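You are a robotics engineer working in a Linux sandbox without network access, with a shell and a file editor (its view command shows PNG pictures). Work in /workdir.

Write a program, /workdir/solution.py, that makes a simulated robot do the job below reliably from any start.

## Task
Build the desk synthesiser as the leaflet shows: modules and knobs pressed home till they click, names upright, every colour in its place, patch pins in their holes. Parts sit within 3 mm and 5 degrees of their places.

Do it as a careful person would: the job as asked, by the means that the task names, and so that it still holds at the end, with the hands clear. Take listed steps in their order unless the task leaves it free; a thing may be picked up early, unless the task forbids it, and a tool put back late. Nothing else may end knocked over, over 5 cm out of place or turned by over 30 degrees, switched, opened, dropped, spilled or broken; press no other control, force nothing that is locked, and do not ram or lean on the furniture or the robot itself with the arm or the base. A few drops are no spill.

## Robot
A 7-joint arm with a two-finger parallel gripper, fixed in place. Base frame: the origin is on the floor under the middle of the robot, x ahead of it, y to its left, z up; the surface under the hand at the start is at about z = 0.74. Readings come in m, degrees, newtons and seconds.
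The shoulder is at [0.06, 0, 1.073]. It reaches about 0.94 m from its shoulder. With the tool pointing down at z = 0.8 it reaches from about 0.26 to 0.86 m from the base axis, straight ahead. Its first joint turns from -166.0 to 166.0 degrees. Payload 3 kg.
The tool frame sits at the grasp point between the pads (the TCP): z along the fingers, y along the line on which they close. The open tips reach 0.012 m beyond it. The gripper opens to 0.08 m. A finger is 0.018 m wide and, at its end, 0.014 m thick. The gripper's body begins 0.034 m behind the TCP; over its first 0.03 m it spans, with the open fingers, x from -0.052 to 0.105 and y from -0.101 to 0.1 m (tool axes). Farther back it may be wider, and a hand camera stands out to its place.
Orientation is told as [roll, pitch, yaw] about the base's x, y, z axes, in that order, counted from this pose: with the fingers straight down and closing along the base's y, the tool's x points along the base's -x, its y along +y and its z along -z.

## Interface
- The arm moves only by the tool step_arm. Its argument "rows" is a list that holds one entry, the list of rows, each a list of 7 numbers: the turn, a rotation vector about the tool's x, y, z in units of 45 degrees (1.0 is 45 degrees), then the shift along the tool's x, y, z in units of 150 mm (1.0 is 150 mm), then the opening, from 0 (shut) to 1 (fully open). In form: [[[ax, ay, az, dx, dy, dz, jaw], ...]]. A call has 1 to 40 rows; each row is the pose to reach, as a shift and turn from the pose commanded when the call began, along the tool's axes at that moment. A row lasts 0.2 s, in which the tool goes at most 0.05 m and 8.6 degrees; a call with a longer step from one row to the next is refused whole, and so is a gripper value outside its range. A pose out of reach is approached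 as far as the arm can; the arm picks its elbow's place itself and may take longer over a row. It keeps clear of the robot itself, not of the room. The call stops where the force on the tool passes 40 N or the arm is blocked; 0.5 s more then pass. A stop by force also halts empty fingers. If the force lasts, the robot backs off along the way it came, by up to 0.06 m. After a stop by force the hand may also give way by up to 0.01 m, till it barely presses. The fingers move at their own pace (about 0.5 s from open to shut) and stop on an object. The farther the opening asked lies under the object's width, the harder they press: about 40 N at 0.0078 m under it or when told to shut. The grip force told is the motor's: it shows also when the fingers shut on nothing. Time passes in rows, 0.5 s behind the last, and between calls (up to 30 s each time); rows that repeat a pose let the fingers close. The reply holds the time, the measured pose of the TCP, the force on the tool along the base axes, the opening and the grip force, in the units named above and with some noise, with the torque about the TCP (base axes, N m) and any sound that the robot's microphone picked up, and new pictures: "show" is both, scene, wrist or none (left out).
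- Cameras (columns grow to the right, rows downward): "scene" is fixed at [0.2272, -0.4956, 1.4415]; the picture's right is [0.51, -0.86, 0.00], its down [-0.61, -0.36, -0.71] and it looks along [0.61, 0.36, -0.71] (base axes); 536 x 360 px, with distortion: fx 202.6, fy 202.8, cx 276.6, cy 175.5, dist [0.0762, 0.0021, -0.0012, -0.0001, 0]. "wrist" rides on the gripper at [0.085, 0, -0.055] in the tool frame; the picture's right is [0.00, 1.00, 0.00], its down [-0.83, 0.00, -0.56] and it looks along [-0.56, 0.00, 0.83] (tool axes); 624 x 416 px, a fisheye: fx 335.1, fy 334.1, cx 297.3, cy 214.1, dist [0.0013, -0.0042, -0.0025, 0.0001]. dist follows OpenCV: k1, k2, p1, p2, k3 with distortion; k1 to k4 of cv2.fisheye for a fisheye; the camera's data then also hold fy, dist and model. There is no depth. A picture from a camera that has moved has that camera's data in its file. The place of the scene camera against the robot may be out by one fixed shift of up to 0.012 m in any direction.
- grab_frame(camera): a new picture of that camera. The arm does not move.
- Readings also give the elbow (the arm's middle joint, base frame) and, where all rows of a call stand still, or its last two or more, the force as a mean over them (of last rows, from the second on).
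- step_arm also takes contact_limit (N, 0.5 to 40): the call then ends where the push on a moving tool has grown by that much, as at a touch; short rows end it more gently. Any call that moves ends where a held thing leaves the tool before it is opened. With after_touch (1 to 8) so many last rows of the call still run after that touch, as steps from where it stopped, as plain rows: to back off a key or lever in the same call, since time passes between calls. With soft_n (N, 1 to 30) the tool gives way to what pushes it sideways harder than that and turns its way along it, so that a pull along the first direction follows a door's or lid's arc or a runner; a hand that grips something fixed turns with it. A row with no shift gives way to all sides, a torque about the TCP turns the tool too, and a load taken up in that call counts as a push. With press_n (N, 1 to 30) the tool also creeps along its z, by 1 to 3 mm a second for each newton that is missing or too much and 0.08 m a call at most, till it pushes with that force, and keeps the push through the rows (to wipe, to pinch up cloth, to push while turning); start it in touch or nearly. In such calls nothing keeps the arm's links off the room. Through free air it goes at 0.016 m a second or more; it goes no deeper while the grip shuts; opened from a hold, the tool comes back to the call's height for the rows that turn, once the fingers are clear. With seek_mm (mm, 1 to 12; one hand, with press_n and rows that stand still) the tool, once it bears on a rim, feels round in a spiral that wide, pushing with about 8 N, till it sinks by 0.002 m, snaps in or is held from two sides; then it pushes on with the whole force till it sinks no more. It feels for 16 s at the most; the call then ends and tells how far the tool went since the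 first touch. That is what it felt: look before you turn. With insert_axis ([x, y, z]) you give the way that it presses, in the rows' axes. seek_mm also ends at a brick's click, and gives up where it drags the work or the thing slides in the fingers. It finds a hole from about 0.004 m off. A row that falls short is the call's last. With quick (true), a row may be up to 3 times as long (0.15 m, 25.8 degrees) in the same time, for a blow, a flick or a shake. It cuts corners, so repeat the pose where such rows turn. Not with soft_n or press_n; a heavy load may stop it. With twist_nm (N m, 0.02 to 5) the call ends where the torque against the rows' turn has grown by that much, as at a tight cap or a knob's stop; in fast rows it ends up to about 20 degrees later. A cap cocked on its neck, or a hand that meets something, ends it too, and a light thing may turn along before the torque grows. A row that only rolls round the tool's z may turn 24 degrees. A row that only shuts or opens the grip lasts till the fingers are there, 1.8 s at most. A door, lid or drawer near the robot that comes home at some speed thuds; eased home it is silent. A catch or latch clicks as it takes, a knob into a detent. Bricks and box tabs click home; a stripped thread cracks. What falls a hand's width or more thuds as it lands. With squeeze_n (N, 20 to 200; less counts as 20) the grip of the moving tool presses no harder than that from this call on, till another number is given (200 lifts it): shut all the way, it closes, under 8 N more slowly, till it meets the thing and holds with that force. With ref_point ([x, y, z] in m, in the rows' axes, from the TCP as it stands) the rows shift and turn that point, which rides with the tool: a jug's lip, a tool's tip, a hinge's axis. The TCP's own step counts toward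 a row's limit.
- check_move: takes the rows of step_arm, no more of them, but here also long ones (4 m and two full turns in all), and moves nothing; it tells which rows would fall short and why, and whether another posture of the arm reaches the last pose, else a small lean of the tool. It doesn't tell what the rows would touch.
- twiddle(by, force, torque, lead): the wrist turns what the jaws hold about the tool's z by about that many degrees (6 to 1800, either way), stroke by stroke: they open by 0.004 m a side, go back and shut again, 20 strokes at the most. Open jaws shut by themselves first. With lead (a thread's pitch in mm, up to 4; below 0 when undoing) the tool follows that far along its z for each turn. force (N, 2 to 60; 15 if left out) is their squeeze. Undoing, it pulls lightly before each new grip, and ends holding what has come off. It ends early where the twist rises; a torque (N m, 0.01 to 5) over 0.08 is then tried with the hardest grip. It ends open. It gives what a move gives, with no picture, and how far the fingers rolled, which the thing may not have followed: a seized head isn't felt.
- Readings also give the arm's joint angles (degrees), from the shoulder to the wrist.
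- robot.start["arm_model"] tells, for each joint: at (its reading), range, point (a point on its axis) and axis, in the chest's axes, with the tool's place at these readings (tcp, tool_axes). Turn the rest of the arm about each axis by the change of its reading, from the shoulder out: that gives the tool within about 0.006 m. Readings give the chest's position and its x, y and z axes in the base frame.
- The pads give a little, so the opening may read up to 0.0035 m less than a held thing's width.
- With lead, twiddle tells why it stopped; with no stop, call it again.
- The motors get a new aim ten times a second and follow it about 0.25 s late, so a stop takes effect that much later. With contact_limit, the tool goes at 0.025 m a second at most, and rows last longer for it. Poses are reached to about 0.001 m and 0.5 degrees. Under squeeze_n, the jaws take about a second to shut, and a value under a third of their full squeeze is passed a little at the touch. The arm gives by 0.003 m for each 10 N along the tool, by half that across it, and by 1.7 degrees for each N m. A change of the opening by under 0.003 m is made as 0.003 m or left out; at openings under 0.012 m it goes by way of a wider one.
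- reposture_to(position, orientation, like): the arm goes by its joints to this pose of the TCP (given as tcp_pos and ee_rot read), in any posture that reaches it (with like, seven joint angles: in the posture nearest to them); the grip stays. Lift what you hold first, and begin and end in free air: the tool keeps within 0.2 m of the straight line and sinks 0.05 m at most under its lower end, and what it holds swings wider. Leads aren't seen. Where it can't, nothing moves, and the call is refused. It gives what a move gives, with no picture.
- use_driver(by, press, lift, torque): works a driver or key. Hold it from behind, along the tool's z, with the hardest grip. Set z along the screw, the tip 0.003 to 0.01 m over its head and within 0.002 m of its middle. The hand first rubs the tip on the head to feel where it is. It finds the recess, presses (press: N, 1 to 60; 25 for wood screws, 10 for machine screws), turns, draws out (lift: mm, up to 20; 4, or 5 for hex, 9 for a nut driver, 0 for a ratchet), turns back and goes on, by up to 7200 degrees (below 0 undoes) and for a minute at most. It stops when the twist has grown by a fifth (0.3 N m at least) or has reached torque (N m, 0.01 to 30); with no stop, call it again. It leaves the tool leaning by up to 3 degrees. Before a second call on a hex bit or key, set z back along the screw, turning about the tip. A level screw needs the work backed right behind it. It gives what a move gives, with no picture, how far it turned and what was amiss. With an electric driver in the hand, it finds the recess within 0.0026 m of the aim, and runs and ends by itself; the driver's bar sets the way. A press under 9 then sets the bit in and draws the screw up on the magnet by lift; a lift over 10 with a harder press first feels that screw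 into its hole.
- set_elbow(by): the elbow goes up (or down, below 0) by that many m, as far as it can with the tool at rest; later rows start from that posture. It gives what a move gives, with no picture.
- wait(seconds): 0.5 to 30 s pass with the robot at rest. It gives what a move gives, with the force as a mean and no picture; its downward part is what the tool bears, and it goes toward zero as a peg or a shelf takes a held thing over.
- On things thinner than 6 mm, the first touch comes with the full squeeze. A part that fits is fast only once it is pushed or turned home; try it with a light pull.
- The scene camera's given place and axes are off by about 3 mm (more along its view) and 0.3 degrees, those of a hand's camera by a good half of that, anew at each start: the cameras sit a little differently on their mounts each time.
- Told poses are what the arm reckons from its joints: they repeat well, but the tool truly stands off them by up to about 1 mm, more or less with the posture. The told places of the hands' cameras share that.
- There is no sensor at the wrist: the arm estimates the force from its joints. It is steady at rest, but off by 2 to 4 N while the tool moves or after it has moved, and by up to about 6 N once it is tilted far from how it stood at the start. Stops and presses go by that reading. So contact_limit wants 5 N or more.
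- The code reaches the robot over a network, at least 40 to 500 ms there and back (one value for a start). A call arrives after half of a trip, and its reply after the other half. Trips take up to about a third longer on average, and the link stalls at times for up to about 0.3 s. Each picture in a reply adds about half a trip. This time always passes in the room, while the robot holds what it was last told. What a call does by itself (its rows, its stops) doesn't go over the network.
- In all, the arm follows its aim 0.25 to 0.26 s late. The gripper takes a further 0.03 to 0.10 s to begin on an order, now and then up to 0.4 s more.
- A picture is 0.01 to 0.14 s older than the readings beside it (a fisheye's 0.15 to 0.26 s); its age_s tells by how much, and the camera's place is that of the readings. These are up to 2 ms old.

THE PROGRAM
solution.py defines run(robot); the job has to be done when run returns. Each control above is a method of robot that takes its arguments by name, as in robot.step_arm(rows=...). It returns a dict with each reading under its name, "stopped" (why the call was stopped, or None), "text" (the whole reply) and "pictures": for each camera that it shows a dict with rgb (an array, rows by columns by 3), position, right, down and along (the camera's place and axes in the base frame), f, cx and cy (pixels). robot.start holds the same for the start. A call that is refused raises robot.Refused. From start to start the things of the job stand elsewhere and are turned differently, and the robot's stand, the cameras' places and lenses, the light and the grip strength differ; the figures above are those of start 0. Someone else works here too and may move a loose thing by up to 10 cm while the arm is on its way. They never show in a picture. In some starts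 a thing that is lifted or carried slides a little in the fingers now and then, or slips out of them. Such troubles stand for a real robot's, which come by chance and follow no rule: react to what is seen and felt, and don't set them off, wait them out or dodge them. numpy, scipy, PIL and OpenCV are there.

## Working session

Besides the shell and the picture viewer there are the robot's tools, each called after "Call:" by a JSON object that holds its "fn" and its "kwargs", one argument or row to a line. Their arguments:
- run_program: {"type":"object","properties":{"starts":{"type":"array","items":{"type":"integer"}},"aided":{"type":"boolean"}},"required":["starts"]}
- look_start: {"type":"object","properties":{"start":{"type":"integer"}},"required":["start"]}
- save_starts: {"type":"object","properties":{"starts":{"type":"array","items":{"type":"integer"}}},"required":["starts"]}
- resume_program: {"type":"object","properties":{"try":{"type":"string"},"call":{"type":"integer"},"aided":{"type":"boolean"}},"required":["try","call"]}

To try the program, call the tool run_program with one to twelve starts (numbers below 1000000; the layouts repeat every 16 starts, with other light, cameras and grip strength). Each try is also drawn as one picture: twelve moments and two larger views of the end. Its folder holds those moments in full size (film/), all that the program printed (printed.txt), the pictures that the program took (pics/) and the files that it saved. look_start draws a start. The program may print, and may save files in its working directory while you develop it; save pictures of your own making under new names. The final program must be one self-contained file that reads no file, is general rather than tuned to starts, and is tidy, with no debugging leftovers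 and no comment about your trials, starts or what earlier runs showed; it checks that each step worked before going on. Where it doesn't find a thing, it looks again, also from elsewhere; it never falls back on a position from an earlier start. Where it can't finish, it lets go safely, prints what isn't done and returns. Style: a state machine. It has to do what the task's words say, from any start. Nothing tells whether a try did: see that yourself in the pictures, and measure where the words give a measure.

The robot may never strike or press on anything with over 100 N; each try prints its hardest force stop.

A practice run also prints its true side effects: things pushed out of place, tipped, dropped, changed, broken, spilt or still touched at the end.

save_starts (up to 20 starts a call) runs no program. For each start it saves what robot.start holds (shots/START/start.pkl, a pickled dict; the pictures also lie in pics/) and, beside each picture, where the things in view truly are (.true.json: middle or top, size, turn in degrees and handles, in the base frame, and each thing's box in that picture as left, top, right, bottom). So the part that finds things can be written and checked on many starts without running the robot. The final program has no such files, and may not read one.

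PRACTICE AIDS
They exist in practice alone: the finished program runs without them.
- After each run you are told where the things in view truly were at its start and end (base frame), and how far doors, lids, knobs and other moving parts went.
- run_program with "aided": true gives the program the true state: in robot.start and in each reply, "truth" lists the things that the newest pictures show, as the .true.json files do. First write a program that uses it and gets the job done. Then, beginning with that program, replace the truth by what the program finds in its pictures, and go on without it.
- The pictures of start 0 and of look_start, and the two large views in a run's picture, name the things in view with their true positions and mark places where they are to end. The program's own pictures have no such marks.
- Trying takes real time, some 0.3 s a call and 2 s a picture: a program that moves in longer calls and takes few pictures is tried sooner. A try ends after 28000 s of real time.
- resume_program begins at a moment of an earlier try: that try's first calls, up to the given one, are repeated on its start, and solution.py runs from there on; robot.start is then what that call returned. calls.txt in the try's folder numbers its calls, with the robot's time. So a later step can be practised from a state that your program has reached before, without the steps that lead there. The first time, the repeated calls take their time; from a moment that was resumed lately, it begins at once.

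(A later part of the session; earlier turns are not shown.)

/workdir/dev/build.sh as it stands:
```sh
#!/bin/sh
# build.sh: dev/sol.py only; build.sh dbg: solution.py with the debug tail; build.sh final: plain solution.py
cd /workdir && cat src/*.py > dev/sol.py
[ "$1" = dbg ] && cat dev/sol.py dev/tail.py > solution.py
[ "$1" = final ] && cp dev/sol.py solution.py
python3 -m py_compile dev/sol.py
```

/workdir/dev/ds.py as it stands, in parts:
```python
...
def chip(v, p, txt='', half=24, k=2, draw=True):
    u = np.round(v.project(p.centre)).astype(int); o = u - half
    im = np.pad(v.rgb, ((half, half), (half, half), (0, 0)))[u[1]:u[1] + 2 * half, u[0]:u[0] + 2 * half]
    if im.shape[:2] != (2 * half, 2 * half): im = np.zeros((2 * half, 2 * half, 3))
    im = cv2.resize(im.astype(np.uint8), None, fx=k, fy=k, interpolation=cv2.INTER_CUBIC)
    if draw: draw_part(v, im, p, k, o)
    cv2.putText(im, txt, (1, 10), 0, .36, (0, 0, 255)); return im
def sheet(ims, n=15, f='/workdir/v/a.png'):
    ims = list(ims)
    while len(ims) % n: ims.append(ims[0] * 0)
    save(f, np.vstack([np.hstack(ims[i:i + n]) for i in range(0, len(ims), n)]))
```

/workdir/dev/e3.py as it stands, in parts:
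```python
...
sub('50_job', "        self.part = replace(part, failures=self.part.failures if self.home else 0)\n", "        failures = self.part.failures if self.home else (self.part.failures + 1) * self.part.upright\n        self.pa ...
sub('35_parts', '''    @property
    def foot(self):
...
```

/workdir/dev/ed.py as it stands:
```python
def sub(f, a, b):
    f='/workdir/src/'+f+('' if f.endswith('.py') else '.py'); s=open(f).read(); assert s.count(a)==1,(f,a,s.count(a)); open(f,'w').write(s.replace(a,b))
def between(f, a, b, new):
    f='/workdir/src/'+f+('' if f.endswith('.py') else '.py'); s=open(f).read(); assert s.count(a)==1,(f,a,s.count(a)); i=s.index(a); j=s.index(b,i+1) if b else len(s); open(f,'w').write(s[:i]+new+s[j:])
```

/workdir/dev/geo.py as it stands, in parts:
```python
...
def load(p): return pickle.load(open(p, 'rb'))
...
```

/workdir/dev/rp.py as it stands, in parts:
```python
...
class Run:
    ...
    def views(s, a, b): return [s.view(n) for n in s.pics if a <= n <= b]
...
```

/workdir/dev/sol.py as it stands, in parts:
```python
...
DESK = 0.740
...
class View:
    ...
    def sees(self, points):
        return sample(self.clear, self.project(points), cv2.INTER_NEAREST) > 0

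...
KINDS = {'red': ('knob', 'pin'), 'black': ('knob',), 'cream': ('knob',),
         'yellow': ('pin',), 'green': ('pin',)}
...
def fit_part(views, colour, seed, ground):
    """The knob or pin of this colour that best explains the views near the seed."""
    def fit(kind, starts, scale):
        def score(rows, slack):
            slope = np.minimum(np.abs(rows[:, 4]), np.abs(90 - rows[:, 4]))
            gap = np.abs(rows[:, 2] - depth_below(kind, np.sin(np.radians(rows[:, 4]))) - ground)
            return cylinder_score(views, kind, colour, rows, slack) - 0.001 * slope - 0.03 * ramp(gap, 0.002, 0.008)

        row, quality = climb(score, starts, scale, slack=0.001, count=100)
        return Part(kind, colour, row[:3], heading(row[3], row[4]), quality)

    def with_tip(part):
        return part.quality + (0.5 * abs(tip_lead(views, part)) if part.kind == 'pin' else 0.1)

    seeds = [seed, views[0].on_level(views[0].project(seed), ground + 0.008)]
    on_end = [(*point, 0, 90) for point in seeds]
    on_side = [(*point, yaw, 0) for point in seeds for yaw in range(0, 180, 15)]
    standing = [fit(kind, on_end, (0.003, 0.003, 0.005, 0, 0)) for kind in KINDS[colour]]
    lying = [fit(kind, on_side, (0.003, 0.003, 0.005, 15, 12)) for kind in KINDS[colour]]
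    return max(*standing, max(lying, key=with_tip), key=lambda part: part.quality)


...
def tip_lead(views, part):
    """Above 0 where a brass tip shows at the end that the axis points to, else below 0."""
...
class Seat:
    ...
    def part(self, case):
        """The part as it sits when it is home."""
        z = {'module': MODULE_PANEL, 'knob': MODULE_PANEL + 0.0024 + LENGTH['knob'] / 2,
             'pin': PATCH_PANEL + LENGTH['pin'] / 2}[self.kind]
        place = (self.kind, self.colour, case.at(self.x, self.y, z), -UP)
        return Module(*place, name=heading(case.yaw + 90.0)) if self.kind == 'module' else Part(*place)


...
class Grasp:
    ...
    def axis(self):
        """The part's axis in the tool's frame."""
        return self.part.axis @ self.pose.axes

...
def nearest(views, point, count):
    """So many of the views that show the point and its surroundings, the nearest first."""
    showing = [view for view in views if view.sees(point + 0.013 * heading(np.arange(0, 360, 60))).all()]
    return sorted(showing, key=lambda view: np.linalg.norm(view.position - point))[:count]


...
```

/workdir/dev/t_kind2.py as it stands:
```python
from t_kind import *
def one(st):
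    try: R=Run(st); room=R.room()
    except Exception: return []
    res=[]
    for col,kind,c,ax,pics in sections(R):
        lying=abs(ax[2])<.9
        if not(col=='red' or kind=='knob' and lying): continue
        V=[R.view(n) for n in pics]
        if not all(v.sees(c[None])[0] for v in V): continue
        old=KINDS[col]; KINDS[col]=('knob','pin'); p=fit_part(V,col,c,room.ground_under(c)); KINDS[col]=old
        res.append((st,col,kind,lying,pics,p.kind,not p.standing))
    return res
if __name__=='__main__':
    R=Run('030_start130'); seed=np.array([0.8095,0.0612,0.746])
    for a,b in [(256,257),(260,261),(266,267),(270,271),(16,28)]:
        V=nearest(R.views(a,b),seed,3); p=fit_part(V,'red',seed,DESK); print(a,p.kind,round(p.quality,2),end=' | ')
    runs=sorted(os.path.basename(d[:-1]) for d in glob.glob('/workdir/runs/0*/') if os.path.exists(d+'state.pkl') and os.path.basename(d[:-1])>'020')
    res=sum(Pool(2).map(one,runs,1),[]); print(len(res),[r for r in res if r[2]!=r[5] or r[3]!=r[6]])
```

```bash
cd /workdir/dev && head -40 ../runs/030_start130/log.txt | cut -c1-110; cat > a.py <<'E'
from rp import *
R=Run('030_start130'); seed=np.array([0.8095,0.0612,0.746])
print([(v.name,bool(v.sees(seed[None])[0]),len(nearest([v],seed,1))) for v in R.views(1,28)])
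E
python a.py
```

```text
find_case [None try None]
    #1 step n9  PIC t3 [0.5881, 0.2468, 1.1365] F[-0.6, -0.3, 0.5] w0.08  
    #2 step n15  PIC t7 [0.557, -0.3049, 1.1364] F[1.3, -1.3, -0.5] w0.08  
    #3 step n10  PIC t10 [0.6422, 0.0359, 1.1356] F[1.6, -0.2, -1.1] w0.08  
    #4 step n10  PIC t14 [0.5162, 0.363, 1.139] F[0.2, 0.3, -0.6] w0.08  
    #5 step n10  PIC t17 [0.2265, 0.5595, 1.1373] F[1.5, 0.2, 0.9] w0.08  
    #6 step n28  PIC t24 [0.0571, 0.4694, 1.1395] F[-0.6, 0.9, -0.3] w0.08  
    #7 step n9  PIC t26 [0.3261, 0.3864, 1.1409] F[1.4, -0.4, -0.2] w0.08  
    #8 set_ n0  t28 [0.3259, 0.3863, 1.1409] F[1.2, -0.6, -0.4] w0.08  out of reach, approached as far as the 
    #9 step n1  PIC t29 [0.3259, 0.3863, 1.1409] F[1.3, -0.5, -0.3] w0.08  
    #10 step n8  PIC t32 [0.4974, 0.1712, 1.1401] F[1.3, -0.8, -0.6] w0.08  
    #11 set_ n0  t34 [0.4975, 0.1719, 1.1403] F[1.2, -1.2, -1.3] w0.08  out of reach, approached as far as the
    #12 step n1  PIC t35 [0.4977, 0.1716, 1.1403] F[0.6, -1.7, -1.4] w0.08  
    #13 step n9  PIC t38 [0.5161, -0.1098, 1.1419] F[2.1, -1.2, -1.4] w0.08  
    #14 set_ n0  t39 [0.5161, -0.1096, 1.142] F[2.1, -0.9, -1.6] w0.08  out of reach, approached as far as the
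    #15 step n1  PIC t40 [0.5161, -0.1096, 1.1419] F[2.2, -0.9, -1.7] w0.08  
  cpu 5
calibrate [None try None]
    #16 step n28  PIC t52 [0.4452, 0.2763, 0.9401] F[-0.5, -0.8, 0.1] w0.08  
    #17 set_ n0  t53 [0.4452, 0.2762, 0.9401] F[-0.4, -0.8, 0.1] w0.08  out of reach, approached as far as the
    #18 step n1  PIC t54 [0.4452, 0.2762, 0.9401] F[-0.4, -0.8, 0.2] w0.08  
    #19 step n6  PIC t56 [0.3564, 0.22, 0.8733] F[-0.1, -0.7, -0.9] w0.08  
    #20 set_ n0  t58 [0.3559, 0.2203, 0.8735] F[1.1, -0.4, -0.1] w0.08  out of reach, approached as far as the
    #21 step n1  PIC t59 [0.356, 0.2203, 0.8736] F[1.2, -0.3, -0.2] w0.08  
    #22 step n14  PIC t63 [0.3622, 0.2055, 0.9516] F[0.0, 0.3, 0.3] w0.08  
    #23 step n8  PIC t66 [0.3634, 0.1989, 0.8933] F[1.2, -0.4, -1.2] w0.08  
    #24 step n15  PIC t70 [0.3719, 0.2083, 0.8935] F[0.6, -0.5, 1.3] w0.08  
    #25 step n30  PIC t78 [0.444, 0.2759, 0.9404] F[-0.5, -0.8, -0.4] w0.08  
  case [  0.4391   0.3036   0.78   237.9207] mount [-0.0001  0.0003  0.0014 -0.0011 -0.0011  0.0022]
find_parts [None try None]
    #26 step n12  PIC t104 [0.6532, -0.0902, 0.9483] F[1.4, 0.8, -1.3] w0.08  
    #27 step n6  PIC t106 [0.5261, 0.0382, 0.9485] F[0.8, 0.6, 0.7] w0.08  
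    #28 step n5  PIC t109 [0.6171, 0.1299, 0.9483] F[-0.2, 1.6, -0.9] w0.08  
    #29 set_ n0  t110 [0.617, 0.1296, 0.9485] F[-0.3, 1.7, -1.1] w0.08  out of reach, approached as far as the
    #30 step n1  PIC t111 [0.617, 0.1297, 0.9485] F[-0.2, 1.7, -0.9] w0.08  
    #31 step n6  PIC t114 [0.7458, 0.0025, 0.9493] F[0.8, -0.9, 1.0] w0.08  
    #32 step n21  PIC t119 [0.6734, 0.1569, 0.9497] F[0.3, -0.1, -1.6] w0.08  
    #33 step n6  PIC t121 [0.8465, 0.1096, 0.949] F[1.1, -1.4, 0.5] w0.08  
  tray [  0.6717   0.0553   0.749  314.9929]
  loose black knob [0.6594 0.1097 0.7545] ax[-0. -0. -1.] q0.64 f0
[(1, True, 1), (2, True, 1), (3, True, 1), (4, True, 1), (5, False, 0), (6, False, 0), (7, True, 1), (9, True, 1), (10, True, 1), (12, True, 1), (13, True, 1), (15, True, 1), (16, False, 0), (18, False, 0), (19, False, 0), (21, False, 0), (22, False, 0), (23, False, 0), (24, False, 0), (25, False, 0), (26, False, 0), (27, False, 0), (28, False, 0)]
```

```bash
cd /workdir/dev && sed -i 's/(16,28)/(26,33)/' t_kind2.py && OMP_NUM_THREADS=1 python t_kind2.py; cd ..; sh dev/build.sh dbg
```

```text
256 pin 0.71 | 260 pin 0.69 | 266 pin 0.72 | 270 pin 0.69 | 26 knob 0.71 | 551 [('029_start117', 'cream', 'knob', np.True_, [217, 218], 'pin', False)]
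```

```bash
cd /workdir/dev && cat > a.py <<'E'
from rp import *
R=Run('030_start130'); seed=np.array([0.8095,0.0612,0.746])
V=nearest(R.views(26,33),seed,3); ims=[]
for kind in ('knob','pin'):
    KINDS['red']=(kind,); p=fit_part(V,'red',seed,DESK); print(p,tip_lead(V,p))
    for v in V: ims.append(chip(v,p,f'{v.name} {kind} {p.quality:.2f}',half=30,k=3))
sheet(ims,3)
E
python a.py
```

```text
Part(kind='knob', colour='red', centre=array([0.8094, 0.0606, 0.7465]), axis=array([ 0.7601,  0.6498, -0.0014]), quality=0.7216943275536186, way_known=False, failures=0) -0.3025896290792653
Part(kind='pin', colour='red', centre=array([0.8091, 0.0604, 0.7465]), axis=array([ 0.7351,  0.678 , -0.0006]), quality=0.6926365346813277, way_known=False, failures=0) -0.29457866553741185
```

View /workdir/v/a.png

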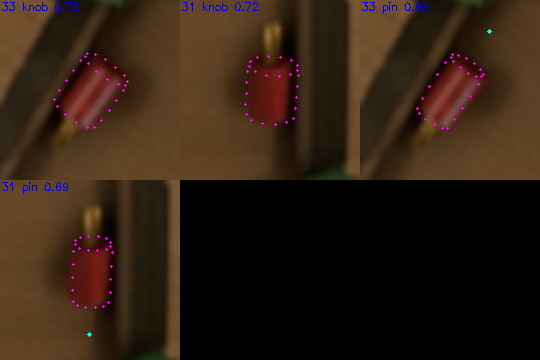

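```bash
cd /workdir/dev && grep -n "def climb" -A22 ../src/30_view.py; cat > a.py <<'E'
from rp import *
import sol
R=Run('030_start130'); seed=np.array([0.8095,0.0612,0.746])
V=nearest(R.views(26,33),seed,3)
P=sol.Part
def spy(*a):
    p=P(*a); print(p.kind,p.axis.round(2),round(p.quality,3),round(tip_lead(V,p),2)); return p
sol.Part=spy
print(fit_part(V,'red',seed,DESK))
K=pickle.load(open('/tmp/kind.pkl','rb'))
print([(r[0],r[1],r[4],round(r[5],2),round(r[6],2),round(r[8],2)) for r in K if r[2]=='knob' and not r[7] and r[8]>.14])
E
python a.py
```

```text
202:def climb(score, start, scale, slack=0.0, rounds=9, count=150):
203-    """Finds the best row by scattering ever nearer round the best ones so far."""
204-    random = np.random.default_rng(0)
205-    best = np.atleast_2d(start).astype(float)
206-    for done in range(rounds):
207-        size = 3 * count if done == 0 else count
208-        trials = best[np.arange(size) % len(best)]
209-        trials = trials + 0.62 ** done * np.array(scale) * random.standard_normal(trials.shape)
210-        trials = np.concatenate([best, trials])
211-        scores = score(trials, slack * max(0.0, 1 - done / 4))
212-        best = trials[np.argsort(-scores)[:max(2, 14 - 2 * done)]]
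213-    return best[0], float(scores.max())
214-
215-
216-# ---------------------------------------------------------------------- the case and the tray
217-
218-PAINT = {'silver': (170, 168, 165), 'blue': (35, 70, 140), 'orange': (200, 95, 30),
219-         'green': (65, 130, 70), 'black': (45, 45, 48), 'cream': (205, 195, 165),
220-         'oak': (160, 115, 70), 'pine': (195, 165, 120)}
221-
222-
223-def draw_case(step, fitted):
224-    """The case from above, with so many modules in it."""
knob [0. 0. 1.] 0.706 -0.0
pin [0. 0. 1.] 0.613 0.02
knob [ 0.76  0.65 -0.  ] 0.722 -0.3
pin [ 0.74  0.68 -0.  ] 0.693 -0.29
Part(kind='knob', colour='red', centre=array([0.81  , 0.0611, 0.7466]), axis=array([0., 0., 1.]), quality=0.7064237383397989, way_known=False, failures=0)
[('020_start53', 'cream', [381, 382], 0.76, 0.6, np.float64(0.14)), ('022_start53', 'cream', [200, 201], 0.73, 0.65, np.float64(0.16)), ('023_start86', 'red', [238, 239], 0.7, 0.6, np.float64(0.29)), ('024_start94', 'red', [226, 227], 0.75, 0.53, np.float64(0.15)), ('025_start102', 'red', [240, 241], 0.65, 0.57, np.float64(0.47)), ('026_start109', 'red', [227, 228], 0.79, 0.54, np.float64(0.15)), ('029_start116', 'red', [233, 234], 0.79, 0.56, np.float64(0.15)), ('029_start118', 'red', [267, 268], 0.71, 0.6, np.float64(0.4)), ('030_start126', 'red', [224, 225], 0.75, 0.56, np.float64(0.16)), ('030_start134', 'red', [220, 221], 0.7, 0.61, np.float64(0.27))]
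```

```bash
cd /workdir/dev && cat > a.py <<'E'
from ed import *
sub('35_parts','''    return max(*standing, max(lying, key=with_tip), key=lambda part: part.quality)
''','''    best = max(standing + lying, key=lambda part: part.quality)
    return best if best in standing else max(lying, key=with_tip)
''')
E
python a.py; cd ..; sh dev/build.sh dbg; cd dev; OMP_NUM_THREADS=1 python t_kind2.py; cd ..; rm -rf src_031; cp -r src src_031
```

```text
256 pin 0.71 | 260 pin 0.69 | 266 pin 0.72 | 270 pin 0.69 | 26 pin 0.69 | 551 []
```

Call:
{"fn": "run_program", "kwargs": {
  "starts": [137,138,139,140,141,142,143,144,145,146,147,148]
}}

```text
start 137: the program ran to its end; ended at 964 s after 393 calls; force stops 0; side effects: none; picture: runs/031_start137/film.png
truly, at the start (base frame, m): synthesiser case middle [0.685, -0.069, 0.762], turned 8.0 degrees; patch pin middle [0.836, -0.379, 0.746], turned -9.0 degrees; patch pin middle [0.725, -0.385, 0.764], turned -90.0 degrees; patch pin middle [0.665, -0.454, 0.746], turned -87.0 degrees; patch pin middle [0.86, -0.269, 0.746], turned -92.0 degrees; patch pin middle [0.655, -0.318, 0.752], turned -172.0 degrees; oscillator module middle [0.74, 0.295, 0.769], turned -90.0 degrees; filter module middle [0.653, 0.094, 0.763], turned 124.0 degrees; envelope module middle [0.74, 0.37, 0.769], turned -90.0 degrees; echo module middle [0.585, 0.346, 0.769], turned -88.0 degrees; output module middle [0.74, 0.22, 0.769], turned -90.0 degrees; round knob middle [0.61, -0.204, 0.748], turned 7.0 degrees; round knob middle [0.627, -0.355, 0.754], turned -171.0 degrees; round knob middle [0.56, -0.385, 0.754], turned 0.0 degrees; round knob middle [0.535, -0.203, 0.748], turned -7.0 degrees; round knob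 middle [0.532, -0.334, 0.754], turned 68.0 degrees
truly, at the end (base frame, m): synthesiser case middle [0.685, -0.069, 0.762], turned 8.0 degrees; patch pin middle [0.816, -0.052, 0.783], turned -64.0 degrees; patch pin middle [0.77, -0.036, 0.783], turned -97.0 degrees; patch pin middle [0.844, -0.092, 0.783], turned 111.0 degrees; patch pin middle [0.798, -0.077, 0.783], turned -141.0 degrees; patch pin middle [0.835, -0.027, 0.783], turned -9.0 degrees; patch pin middle [0.779, -0.101, 0.783], turned 146.0 degrees; oscillator module middle [0.544, -0.088, 0.777], turned 8.0 degrees; filter module middle [0.59, -0.082, 0.777], turned 8.0 degrees; envelope module middle [0.636, -0.076, 0.777], turned 8.0 degrees; echo module middle [0.681, -0.07, 0.777], turned 8.0 degrees; output module middle [0.727, -0.064, 0.777], turned 8.0 degrees; round knob middle [0.686, -0.104, 0.793], turned -1.0 degrees; round knob middle [0.549, -0.122, 0.793], turned 154.0 degrees; round knob middle [0.64, -0.11, 0.793], turned -38.0 degrees; round knob middle [0.631, -0.042, 0.793], turned 0.0 degrees
fitted 20 calls 394 real 1405 MB 453 pops 0 missed@109 gone@111 unwind@351

start 138: the program ran to its end; ended at 907 s after 394 calls; force stops 0; side effects: none; picture: runs/031_start138/film.png
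truly, at the start (base frame, m): synthesiser case middle [0.441, 0.335, 0.762], turned -50.0 degrees; patch pin middle [0.788, 0.249, 0.746], turned 93.0 degrees; patch pin middle [0.705, 0.067, 0.752], turned 64.0 degrees; patch pin middle [0.73, 0.018, 0.746], turned -101.0 degrees; patch pin middle [0.732, 0.263, 0.746], turned -178.0 degrees; patch pin middle [0.661, 0.315, 0.746], turned 0.0 degrees; oscillator module middle [0.252, 0.599, 0.769], turned -48.0 degrees; filter module middle [0.192, 0.443, 0.769], turned -48.0 degrees; envelope module middle [0.201, 0.655, 0.769], turned -48.0 degrees; echo module middle [0.127, 0.503, 0.769], turned 157.0 degrees; output module middle [0.303, 0.544, 0.769], turned -48.0 degrees; round knob middle [0.49, 0.125, 0.748], turned 128.0 degrees; round knob middle [0.598, 0.053, 0.754], turned 45.0 degrees; round knob middle [0.598, -0.018, 0.754], turned 45.0 degrees; round knob middle [0.447, 0.082, 0.748], turned 88.0 degrees; round knob middle [0.574, 0.014, 0.754], turned 13.0 degrees
truly, at the end (base frame, m): synthesiser case middle [0.441, 0.335, 0.762], turned -50.0 degrees; patch pin middle [0.526, 0.234, 0.783], turned -87.0 degrees; patch pin middle [0.515, 0.282, 0.783], turned 115.0 degrees; patch pin middle [0.507, 0.189, 0.783], turned -159.0 degrees; patch pin middle [0.495, 0.237, 0.783], turned -106.0 degrees; patch pin middle [0.465, 0.239, 0.783], turned -80.0 degrees; patch pin middle [0.557, 0.232, 0.783], turned -125.0 degrees; oscillator module middle [0.349, 0.443, 0.777], turned -49.0 degrees; filter module middle [0.379, 0.408, 0.777], turned -50.0 degrees; envelope module middle [0.408, 0.373, 0.777], turned -50.0 degrees; echo module middle [0.438, 0.338, 0.777], turned -49.0 degrees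; output module middle [0.468, 0.303, 0.777], turned -49.0 degrees; round knob middle [0.412, 0.316, 0.793], turned 122.0 degrees; round knob middle [0.323, 0.421, 0.793], turned 41.0 degrees; round knob middle [0.464, 0.36, 0.793], turned 68.0 degrees; round knob middle [0.434, 0.395, 0.793], turned 83.0 degrees
fitted 20 calls 395 real 1407 MB 450 pops 0 after_slip@212 after_slip@270 unwind@335 back_off@338

start 139: the program ran to its end; ended at 1014 s after 398 calls; force stops 0; side effects: none; picture: runs/031_start139/film.png
truly, at the start (base frame, m): synthesiser case middle [0.576, 0.376, 0.762], turned 52.0 degrees; patch pin middle [0.761, 0.342, 0.746], turned -163.0 degrees; patch pin middle [0.772, 0.221, 0.746], turned 142.0 degrees; patch pin middle [0.779, 0.287, 0.746], turned -112.0 degrees; oscillator module middle [0.448, 0.641, 0.769], turned -35.0 degrees; filter module middle [0.422, 0.475, 0.769], turned -35.0 degrees; envelope module middle [0.387, 0.684, 0.769], turned -35.0 degrees; echo module middle [0.332, 0.543, 0.769], turned -122.0 degrees; output module middle [0.509, 0.598, 0.769], turned -35.0 degrees; round knob middle [0.698, 0.199, 0.748], turned 35.0 degrees; round knob middle [0.772, -0.011, 0.754], turned -35.0 degrees; round knob middle [0.619, 0.129, 0.748], turned -40.0 degrees; module board middle [0.404, 0.58, 0.744], turned -35.0 degrees
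truly, at the end (base frame, m): synthesiser case middle [0.576, 0.377, 0.762], turned 52.0 degrees; patch pin middle [0.658, 0.48, 0.783], turned 100.0 degrees; patch pin middle [0.614, 0.459, 0.783], turned -158.0 degrees; patch pin middle [0.662, 0.449, 0.783], turned 111.0 degrees; patch pin middle [0.706, 0.47, 0.783], turned 99.0 degrees; patch pin middle [0.665, 0.418, 0.783], turned -130.0 degrees; patch pin middle [0.655, 0.511, 0.783], turned 39.0 degrees; oscillator module middle [0.488, 0.265, 0.777], turned 52.0 degrees; filter module middle [0.517, 0.301, 0.777], turned 51.0 degrees; envelope module middle [0.545, 0.337, 0.777], turned 52.0 degrees; echo module middle [0.574, 0.373, 0.777], turned 52.0 degrees; output module middle [0.603, 0.409, 0.777], turned 52.0 degrees; round knob middle [0.461, 0.287, 0.793], turned 42.0 degrees; round knob middle [0.515, 0.244, 0.793], turned 51.0 degrees; round knob middle [0.547, 0.395, 0.793], turned -13.0 degrees; round knob middle [0.519, 0.359, 0.793], turned 109.0 degrees
truly, parts that move: heated propagator warmth selector turns from 0 (shut) to 150 (open) degrees: 0 at the start, 0 to 0 on the way, 0 at the end
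fitted 20 calls 399 real 1434 MB 453 pops 0 missed@108 gone@110 nudge@257 search_again@272

start 140: the program ran to its end; ended at 979 s after 396 calls; force stops 0; side effects: none; picture: runs/031_start140/film.png
truly, at the start (base frame, m): synthesiser case middle [0.519, 0.405, 0.762], turned -46.0 degrees; patch pin middle [0.706, 0.432, 0.746], turned -73.0 degrees; patch pin middle [0.823, 0.123, 0.756], turned -75.0 degrees; patch pin middle [0.75, 0.205, 0.764], turned -45.0 degrees; patch pin middle [0.803, 0.324, 0.746], turned 25.0 degrees; patch pin middle [0.82, 0.278, 0.746], turned 17.0 degrees; oscillator module middle [0.32, 0.671, 0.769], turned -46.0 degrees; filter module middle [0.265, 0.513, 0.769], turned -46.0 degrees; envelope module middle [0.268, 0.725, 0.769], turned -46.0 degrees; echo module middle [0.203, 0.598, 0.769], turned -139.0 degrees; output module middle [0.373, 0.618, 0.769], turned -46.0 degrees; round knob middle [0.562, 0.197, 0.748], turned 57.0 degrees; round knob middle [0.666, 0.137, 0.754], turned 129.0 degrees; round knob middle [0.669, 0.022, 0.754], turned -44.0 degrees; round knob middle [0.633, 0.088, 0.754], turned 45.0 degrees; round knob middle [0.802, 0.09, 0.748], turned -157.0 degrees
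truly, at the end (base frame, m): synthesiser case middle [0.519, 0.404, 0.762], turned -46.0 degrees; patch pin middle [0.595, 0.356, 0.783], turned -137.0 degrees; patch pin middle [0.611, 0.309, 0.783], turned 152.0 degrees; patch pin middle [0.579, 0.31, 0.783], turned -46.0 degrees; patch pin middle [0.595, 0.263, 0.783], turned 91.0 degrees; patch pin middle [0.641, 0.309, 0.783], turned -123.0 degrees; patch pin middle [0.548, 0.31, 0.783], turned 106.0 degrees; oscillator module middle [0.42, 0.506, 0.777], turned -46.0 degrees; filter module middle [0.452, 0.473, 0.777], turned -46.0 degrees; envelope module middle [0.484, 0.44, 0.777], turned -45.0 degrees; echo module middle [0.516, 0.407, 0.777], turned -46.0 degrees; output module middle [0.548, 0.374, 0.777], turned -46.0 degrees; round knob middle [0.572, 0.397, 0.793], turned 58.0 degrees; round knob middle [0.395, 0.482, 0.793], turned 127.0 degrees; round knob middle [0.54, 0.431, 0.793], turned -90.0 degrees; round knob middle [0.427, 0.449, 0.793], turned 71.0 degrees
fitted 20 calls 397 real 1473 MB 452 pops 1 missed@166 gone@168 unwind@329

start 141: the program ran to its end; ended at 964 s after 393 calls; force stops 0; side effects: none; picture: runs/031_start141/film.png
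truly, at the start (base frame, m): synthesiser case middle [0.565, 0.35, 0.762], turned -44.0 degrees; patch pin middle [0.872, 0.261, 0.746], turned 53.0 degrees; patch pin middle [0.845, 0.099, 0.75], turned 50.0 degrees; patch pin middle [0.785, 0.17, 0.764], turned -45.0 degrees; patch pin middle [0.744, 0.352, 0.746], turned -85.0 degrees; patch pin middle [0.69, 0.013, 0.752], turned 100.0 degrees; patch pin middle [0.842, 0.319, 0.746], turned 147.0 degrees; oscillator module middle [0.35, 0.626, 0.769], turned -45.0 degrees; filter module middle [0.297, 0.467, 0.769], turned -45.0 degrees; envelope module middle [0.297, 0.679, 0.769], turned -45.0 degrees; echo module middle [0.233, 0.537, 0.769], turned -63.0 degrees; output module middle [0.403, 0.573, 0.769], turned -45.0 degrees; round knob middle [0.704, 0.088, 0.754], turned 45.0 degrees; round knob middle [0.906, 0.131, 0.748], turned -137.0 degrees; round knob middle [0.576, 0.195, 0.748], turned 114.0 degrees; round knob middle [0.73, 0.137, 0.754], turned 100.0 degrees
truly, at the end (base frame, m): synthesiser case middle [0.564, 0.348, 0.762], turned -43.0 degrees; patch pin middle [0.643, 0.304, 0.783], turned -132.0 degrees; patch pin middle [0.66, 0.257, 0.783], turned -161.0 degrees; patch pin middle [0.629, 0.256, 0.783], turned -43.0 degrees; patch pin middle [0.645, 0.21, 0.783], turned -150.0 degrees; patch pin middle [0.597, 0.256, 0.783], turned 153.0 degrees; patch pin middle [0.691, 0.258, 0.783], turned -147.0 degrees; oscillator module middle [0.461, 0.446, 0.777], turned -43.0 degrees; filter module middle [0.494, 0.414, 0.777], turned -43.0 degrees; envelope module middle [0.527, 0.382, 0.777], turned -43.0 degrees; echo module middle [0.561, 0.351, 0.777], turned -43.0 degrees;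 output module middle [0.594, 0.319, 0.777], turned -44.0 degrees; round knob middle [0.618, 0.344, 0.793], turned 114.0 degrees; round knob middle [0.471, 0.389, 0.793], turned 47.0 degrees; round knob middle [0.517, 0.439, 0.793], turned 23.0 degrees; round knob middle [0.551, 0.407, 0.793], turned 118.0 degrees
fitted 20 calls 394 real 1492 MB 453 pops 0

start 142: the program ran to its end; ended at 1180 s after 429 calls; force stops 1, the hardest at 40 N; side effects: none; picture: runs/031_start142/film.png
truly, at the start (base frame, m): synthesiser case middle [0.531, 0.344, 0.762], turned -132.0 degrees; patch pin middle [0.8, 0.3, 0.746], turned 130.0 degrees; patch pin middle [0.844, -0.016, 0.746], turned 71.0 degrees; patch pin middle [0.885, 0.03, 0.746], turned -59.0 degrees; patch pin middle [0.721, 0.267, 0.746], turned 179.0 degrees; patch pin middle [0.805, -0.028, 0.746], turned 150.0 degrees; patch pin middle [0.832, 0.277, 0.746], turned -99.0 degrees; oscillator module middle [0.409, 0.609, 0.769], turned -35.0 degrees; filter module middle [0.383, 0.443, 0.769], turned -35.0 degrees; envelope module middle [0.348, 0.652, 0.769], turned -35.0 degrees; echo module middle [0.31, 0.495, 0.769], turned -50.0 degrees; output module middle [0.47, 0.565, 0.769], turned -35.0 degrees; round knob middle [0.674, 0.121, 0.748], turned -153.0 degrees; round knob middle [0.724, -0.035, 0.754], turned 144.0 degrees; round knob middle [0.601, 0.085, 0.748], turned 11.0 degrees; round knob middle [0.742, 0.007, 0.754], turned -140.0 degrees
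truly, at the end (base frame, m): synthesiser case middle [0.531, 0.344, 0.762], turned -132.0 degrees; patch pin middle [0.487, 0.264, 0.783], turned -162.0 degrees; patch pin middle [0.442, 0.246, 0.783], turned 136.0 degrees; patch pin middle [0.395, 0.26, 0.783], turned 169.0 degrees; patch pin middle [0.441, 0.277, 0.783], turned -118.0 degrees; patch pin middle [0.439, 0.309, 0.783], turned -147.0 degrees; patch pin middle [0.443, 0.215, 0.783], turned -133.0 degrees; oscillator module middle [0.627, 0.449, 0.777], turned -133.0 degrees; filter module middle [0.596, 0.415, 0.777], turned -133.0 degrees; envelope module middle [0.565, 0.381, 0.777], turned -132.0 degrees; echo module middle [0.534, 0.347, 0.777], turned -132.0 degrees; output module middle [0.503, 0.313, 0.777], turned -132.0 degrees; round knob middle [0.528, 0.29, 0.793], turned -152.0 degrees; round knob middle [0.602, 0.472, 0.793], turned 48.0 degrees; round knob middle [0.54, 0.404, 0.793], turned 148.0 degrees; round knob middle [0.59, 0.358, 0.793], turned 20.0 degrees
truly, parts that move: kitchen scale tare button slides from 0 (shut) to 2 (open) mm: -0 at the start, -0 to -0 on the way, -0 at the end
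fitted 20 calls 430 real 1575 MB 453 pops 0 press_home@46 unseen@57 press_home@100 unseen@109 search_again@270

start 143: the program ran to its end; ended at 1068 s after 385 calls; force stops 0; side effects: none; picture: runs/031_start143/film.png
truly, at the start (base frame, m): synthesiser case middle [0.64, -0.135, 0.762], turned -90.0 degrees; patch pin middle [0.743, -0.24, 0.746], turned -33.0 degrees; patch pin middle [0.626, -0.513, 0.754], turned -165.0 degrees; patch pin middle [0.648, -0.437, 0.752], turned 162.0 degrees; patch pin middle [0.751, -0.31, 0.746], turned -127.0 degrees; patch pin middle [0.774, -0.498, 0.756], turned 97.0 degrees; patch pin middle [0.831, -0.32, 0.746], turned 36.0 degrees; oscillator module middle [0.69, 0.195, 0.769], turned -90.0 degrees; filter module middle [0.54, 0.12, 0.769], turned -90.0 degrees; envelope module middle [0.69, 0.27, 0.769], turned -90.0 degrees; echo module middle [0.54, 0.27, 0.769], turned -90.0 degrees; output module middle [0.69, 0.12, 0.769], turned -90.0 degrees; round knob middle [0.574, -0.373, 0.754], turned -132.0 degrees; round knob middle [0.56, -0.435, 0.754], turned 0.0 degrees; round knob middle [0.503, -0.456, 0.754], turned -80.0 degrees; round knob middle [0.459, -0.301, 0.748], turned 29.0 degrees
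truly, at the end (base frame, m): synthesiser case middle [0.64, -0.135, 0.762], turned -90.0 degrees; patch pin middle [0.662, -0.223, 0.783], turned -163.0 degrees; patch pin middle [0.64, -0.267, 0.783], turned 165.0 degrees; patch pin middle [0.618, -0.245, 0.783], turned 75.0 degrees; patch pin middle [0.597, -0.288, 0.783], turned -167.0 degrees; patch pin middle [0.596, -0.223, 0.783], turned 150.0 degrees; patch pin middle [0.663, -0.289, 0.783], turned 163.0 degrees; oscillator module middle [0.64, 0.007, 0.777], turned -90.0 degrees; filter module middle [0.64, -0.039, 0.777], turned -90.0 degrees; envelope module middle [0.64, -0.085, 0.777], turned -90.0 degrees; echo module middle [0.64, -0.131, 0.777], turned -90.0 degrees; output module middle [0.64, -0.177, 0.777], turned -90.0 degrees; round knob middle [0.674, 0.007, 0.793], turned -132.0 degrees; round knob middle [0.606, 0.007, 0.793], turned 0.0 degrees; round knob middle [0.674, -0.131, 0.793], turned -75.0 degrees; round knob middle [0.606, -0.039, 0.793], turned 29.0 degrees
fitted 20 calls 386 real 1484 MB 453 pops 0

start 144: the program ran to its end; ended at 1061 s after 432 calls; force stops 0; side effects: none; picture: runs/031_start144/film.png
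truly, at the start (base frame, m): synthesiser case middle [0.468, 0.357, 0.762], turned -142.0 degrees; patch pin middle [0.766, 0.283, 0.746], turned 30.0 degrees; patch pin middle [0.868, 0.085, 0.746], turned -34.0 degrees; patch pin middle [0.798, 0.046, 0.749], turned 24.0 degrees; patch pin middle [0.774, 0.211, 0.752], turned 59.0 degrees; patch pin middle [0.859, 0.167, 0.746], turned -140.0 degrees; patch pin middle [0.861, 0.208, 0.746], turned 16.0 degrees; oscillator module middle [0.324, 0.59, 0.769], turned -48.0 degrees; filter module middle [0.264, 0.434, 0.769], turned -48.0 degrees; envelope module middle [0.274, 0.646, 0.769], turned -48.0 degrees; echo module middle [0.163, 0.544, 0.769], turned -48.0 degrees; output module middle [0.375, 0.535, 0.769], turned -48.0 degrees; round knob middle [0.624, 0.224, 0.748], turned 118.0 degrees; round knob middle [0.668, 0.053, 0.754], turned 45.0 degrees; round knob middle [0.616, 0.001, 0.754], turned -123.0 degrees; round knob middle [0.507, 0.128, 0.748], turned 110.0 degrees
truly, at the end (base frame, m): synthesiser case middle [0.468, 0.356, 0.762], turned -142.0 degrees; patch pin middle [0.364, 0.276, 0.783], turned -127.0 degrees; patch pin middle [0.412, 0.285, 0.783], turned -175.0 degrees; patch pin middle [0.368, 0.307, 0.783], turned 128.0 degrees; patch pin middle [0.32, 0.297, 0.783], turned 52.0 degrees; patch pin middle [0.36, 0.245, 0.783], turned 55.0 degrees; patch pin middle [0.373, 0.338, 0.783], turned -37.0 degrees; oscillator module middle [0.581, 0.443, 0.777], turned -143.0 degrees; filter module middle [0.545, 0.415, 0.777], turned -142.0 degrees; envelope module middle [0.508, 0.387, 0.777], turned -142.0 degrees; echo module middle [0.472, 0.359, 0.777], turned -143.0 degrees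; output module middle [0.435, 0.331, 0.777], turned -142.0 degrees; round knob middle [0.456, 0.304, 0.793], turned 107.0 degrees; round knob middle [0.524, 0.442, 0.793], turned 37.0 degrees; round knob middle [0.492, 0.332, 0.793], turned -127.0 degrees; round knob middle [0.529, 0.36, 0.793], turned 102.0 degrees
fitted 20 calls 433 real 1537 MB 452 pops 0 unwind@43 after_slip@229 missed@313 give_up_part@315 nudge@340 give_up_part@347 after_slip@355

start 145: the program ran to its end; ended at 1085 s after 425 calls; force stops 0; side effects: none; picture: runs/031_start145/film.png
truly, at the start (base frame, m): synthesiser case middle [0.517, 0.484, 0.762], turned -46.0 degrees; patch pin middle [0.723, 0.426, 0.746], turned 12.0 degrees; patch pin middle [0.739, 0.213, 0.752], turned 153.0 degrees; patch pin middle [0.767, 0.192, 0.752], turned 75.0 degrees; patch pin middle [0.775, 0.451, 0.746], turned -92.0 degrees; patch pin middle [0.649, 0.106, 0.754], turned 173.0 degrees; patch pin middle [0.691, 0.336, 0.752], turned 147.0 degrees; oscillator module middle [0.315, 0.732, 0.769], turned -45.0 degrees; filter module middle [0.262, 0.573, 0.769], turned -45.0 degrees; envelope module middle [0.262, 0.785, 0.769], turned -45.0 degrees; echo module middle [0.196, 0.631, 0.769], turned -13.0 degrees; output module middle [0.368, 0.679, 0.769], turned -45.0 degrees; round knob middle [0.528, 0.235, 0.748], turned -7.0 degrees; round knob middle [0.662, 0.17, 0.754], turned 102.0 degrees; round knob middle [0.882, 0.276, 0.748], turned 149.0 degrees; round knob middle [0.544, 0.301, 0.748], turned -81.0 degrees
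truly, at the end (base frame, m): synthesiser case middle [0.517, 0.483, 0.762], turned -46.0 degrees; patch pin middle [0.594, 0.435, 0.783], turned -141.0 degrees; patch pin middle [0.609, 0.388, 0.783], turned -105.0 degrees; patch pin middle [0.578, 0.39, 0.783], turned 118.0 degrees; patch pin middle [0.593, 0.342, 0.783], turned -125.0 degrees; patch pin middle [0.64, 0.388, 0.783], turned -148.0 degrees; patch pin middle [0.547, 0.389, 0.783], turned 134.0 degrees; oscillator module middle [0.417, 0.585, 0.777], turned -46.0 degrees; filter module middle [0.449, 0.552, 0.777], turned -46.0 degrees; envelope module middle [0.482, 0.519, 0.777], turned -46.0 degrees; echo module middle [0.514, 0.486, 0.777], turned -46.0 degrees; output module middle [0.546, 0.453, 0.777], turned -46.0 degrees; round knob middle [0.442, 0.609, 0.793], turned -10.0 degrees; round knob middle [0.393, 0.561, 0.793], turned 104.0 degrees; round knob middle [0.457, 0.495, 0.793], turned 165.0 degrees; round knob middle [0.506, 0.543, 0.793], turned -75.0 degrees
fitted 20 calls 426 real 1535 MB 452 pops 0 missed@287 gone@289 noentry@374

start 146: the program ran to its end; ended at 953 s after 419 calls; force stops 0; side effects: none; picture: runs/031_start146/film.png
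truly, at the start (base frame, m): synthesiser case middle [0.439, 0.305, 0.762], turned -122.0 degrees; patch pin middle [0.745, 0.26, 0.746], turned 27.0 degrees; patch pin middle [0.805, 0.057, 0.746], turned 130.0 degrees; patch pin middle [0.761, -0.039, 0.746], turned 85.0 degrees; patch pin middle [0.761, 0.197, 0.746], turned -73.0 degrees; patch pin middle [0.817, 0.1, 0.753], turned 67.0 degrees; patch pin middle [0.695, 0.194, 0.755], turned 150.0 degrees; oscillator module middle [0.301, 0.565, 0.769], turned -48.0 degrees; filter module middle [0.241, 0.408, 0.769], turned -48.0 degrees; envelope module middle [0.25, 0.62, 0.769], turned -48.0 degrees; echo module middle [0.177, 0.49, 0.769], turned -167.0 degrees; output module middle [0.351, 0.509, 0.769], turned -48.0 degrees; round knob middle [0.556, 0.041, 0.754], turned -174.0 degrees; round knob middle [0.587, -0.075, 0.748], turned -27.0 degrees; round knob middle [0.644, -0.073, 0.754], turned 97.0 degrees; round knob middle [0.66, 0.111, 0.754], turned 166.0 degrees
truly, at the end (base frame, m): synthesiser case middle [0.439, 0.305, 0.762], turned -122.0 degrees; patch pin middle [0.411, 0.219, 0.783], turned -172.0 degrees; patch pin middle [0.368, 0.193, 0.783], turned -161.0 degrees; patch pin middle [0.32, 0.198, 0.783], turned -140.0 degrees; patch pin middle [0.361, 0.223, 0.783], turned 42.0 degrees; patch pin middle [0.375, 0.163, 0.783], turned -137.0 degrees; patch pin middle [0.355, 0.254, 0.783], turned -92.0 degrees; oscillator module middle [0.515, 0.425, 0.777], turned -122.0 degrees; filter module middle [0.49, 0.386, 0.777], turned -122.0 degrees; envelope module middle [0.466, 0.347, 0.777], turned -122.0 degrees; echo module middle [0.441, 0.308, 0.777], turned -122.0 degrees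; output module middle [0.417, 0.269, 0.777], turned -122.0 degrees; round knob middle [0.445, 0.251, 0.793], turned -167.0 degrees; round knob middle [0.495, 0.329, 0.793], turned 17.0 degrees; round knob middle [0.437, 0.365, 0.793], turned 116.0 degrees; round knob middle [0.486, 0.443, 0.793], turned 125.0 degrees
fitted 20 calls 420 real 1424 MB 452 pops 1 missed@92 gone@96 back_off@312 unwind@391

start 147: the program ran to its end; ended at 1011 s after 395 calls; force stops 0; side effects: none; picture: runs/031_start147/film.png
truly, at the start (base frame, m): synthesiser case middle [0.504, 0.364, 0.762], turned 134.0 degrees; patch pin middle [0.757, 0.251, 0.754], turned 139.0 degrees; patch pin middle [0.785, 0.073, 0.746], turned 160.0 degrees; patch pin middle [0.711, 0.07, 0.752], turned -62.0 degrees; patch pin middle [0.743, 0.306, 0.746], turned 36.0 degrees; patch pin middle [0.785, 0.17, 0.764], turned -45.0 degrees; patch pin middle [0.823, 0.252, 0.746], turned 1.0 degrees; oscillator module middle [0.279, 0.626, 0.769], turned -45.0 degrees; filter module middle [0.226, 0.467, 0.769], turned -45.0 degrees; envelope module middle [0.226, 0.679, 0.769], turned -45.0 degrees; echo module middle [0.158, 0.547, 0.769], turned 82.0 degrees; output module middle [0.332, 0.573, 0.769], turned -45.0 degrees; round knob middle [0.505, 0.19, 0.748], turned -142.0 degrees; round knob middle [0.842, 0.176, 0.748], turned 98.0 degrees; round knob middle [0.62, -0.001, 0.754], turned 57.0 degrees; round knob middle [0.545, 0.174, 0.748], turned -112.0 degrees
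truly, at the end (base frame, m): synthesiser case middle [0.503, 0.363, 0.762], turned 133.0 degrees; patch pin middle [0.412, 0.459, 0.783], turned 57.0 degrees; patch pin middle [0.427, 0.412, 0.783], turned -16.0 degrees; patch pin middle [0.429, 0.506, 0.783], turned 88.0 degrees; patch pin middle [0.444, 0.458, 0.783], turned -91.0 degrees; patch pin middle [0.381, 0.46, 0.783], turned 58.0 degrees; patch pin middle [0.475, 0.457, 0.783], turned -91.0 degrees; oscillator module middle [0.6, 0.259, 0.777], turned 133.0 degrees; filter module middle [0.568, 0.293, 0.777], turned 133.0 degrees; envelope module middle [0.537, 0.326, 0.777], turned 133.0 degrees; echo module middle [0.505, 0.36, 0.777], turned 133.0 degrees; output module middle [0.474, 0.394, 0.777], turned 133.0 degrees; round knob middle [0.449, 0.37, 0.793], turned -147.0 degrees; round knob middle [0.512, 0.303, 0.793], turned 120.0 degrees; round knob middle [0.543, 0.27, 0.793], turned 82.0 degrees; round knob middle [0.593, 0.316, 0.793], turned -116.0 degrees
fitted 20 calls 396 real 1453 MB 452 pops 0 missed@116 gone@120 search_again@207 gone@362 gone@366

start 148: the program ran to its end; ended at 894 s after 388 calls; force stops 1, the hardest at 40 N; side effects: none; picture: runs/031_start148/film.png
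truly, at the start (base frame, m): synthesiser case middle [0.494, 0.369, 0.762], turned -44.0 degrees; patch pin middle [0.718, 0.281, 0.752], turned 135.0 degrees; patch pin middle [0.788, 0.076, 0.746], turned -144.0 degrees; patch pin middle [0.73, 0.173, 0.752], turned 57.0 degrees; patch pin middle [0.707, 0.445, 0.746], turned 37.0 degrees; patch pin middle [0.848, 0.213, 0.752], turned 37.0 degrees; patch pin middle [0.733, 0.327, 0.756], turned -146.0 degrees; oscillator module middle [0.315, 0.661, 0.769], turned -45.0 degrees; filter module middle [0.262, 0.502, 0.769], turned -45.0 degrees; envelope module middle [0.262, 0.714, 0.769], turned -45.0 degrees; echo module middle [0.161, 0.571, 0.769], turned 14.0 degrees; output module middle [0.368, 0.608, 0.769], turned -45.0 degrees; round knob middle [0.646, 0.204, 0.754], turned -10.0 degrees; round knob middle [0.668, 0.124, 0.754], turned 45.0 degrees; round knob middle [0.672, 0.069, 0.754], turned 88.0 degrees; round knob middle [0.504, 0.182, 0.748], turned 170.0 degrees
truly, at the end (base frame, m): synthesiser case middle [0.494, 0.368, 0.762], turned -44.0 degrees; patch pin middle [0.59, 0.277, 0.783], turned -122.0 degrees; patch pin middle [0.574, 0.324, 0.783], turned -150.0 degrees; patch pin middle [0.559, 0.276, 0.783], turned 167.0 degrees; patch pin middle [0.576, 0.231, 0.783], turned -150.0 degrees; patch pin middle [0.621, 0.278, 0.783], turned -121.0 degrees; patch pin middle [0.528, 0.276, 0.783], turned -149.0 degrees; oscillator module middle [0.392, 0.467, 0.777], turned -44.0 degrees; filter module middle [0.425, 0.435, 0.777], turned -44.0 degrees; envelope module middle [0.458, 0.403, 0.777], turned -44.0 degrees; echo module middle [0.491, 0.371, 0.777], turned -44.0 degrees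; output module middle [0.525, 0.339, 0.777], turned -43.0 degrees; round knob middle [0.415, 0.491, 0.793], turned -15.0 degrees; round knob middle [0.482, 0.428, 0.793], turned 46.0 degrees; round knob middle [0.435, 0.378, 0.793], turned 88.0 degrees; round knob middle [0.401, 0.41, 0.793], turned 164.0 degrees
fitted 20 calls 389 real 1353 MB 453 pops 0 after_slip@92 search_again@180 missed@338 after_slip@345
```

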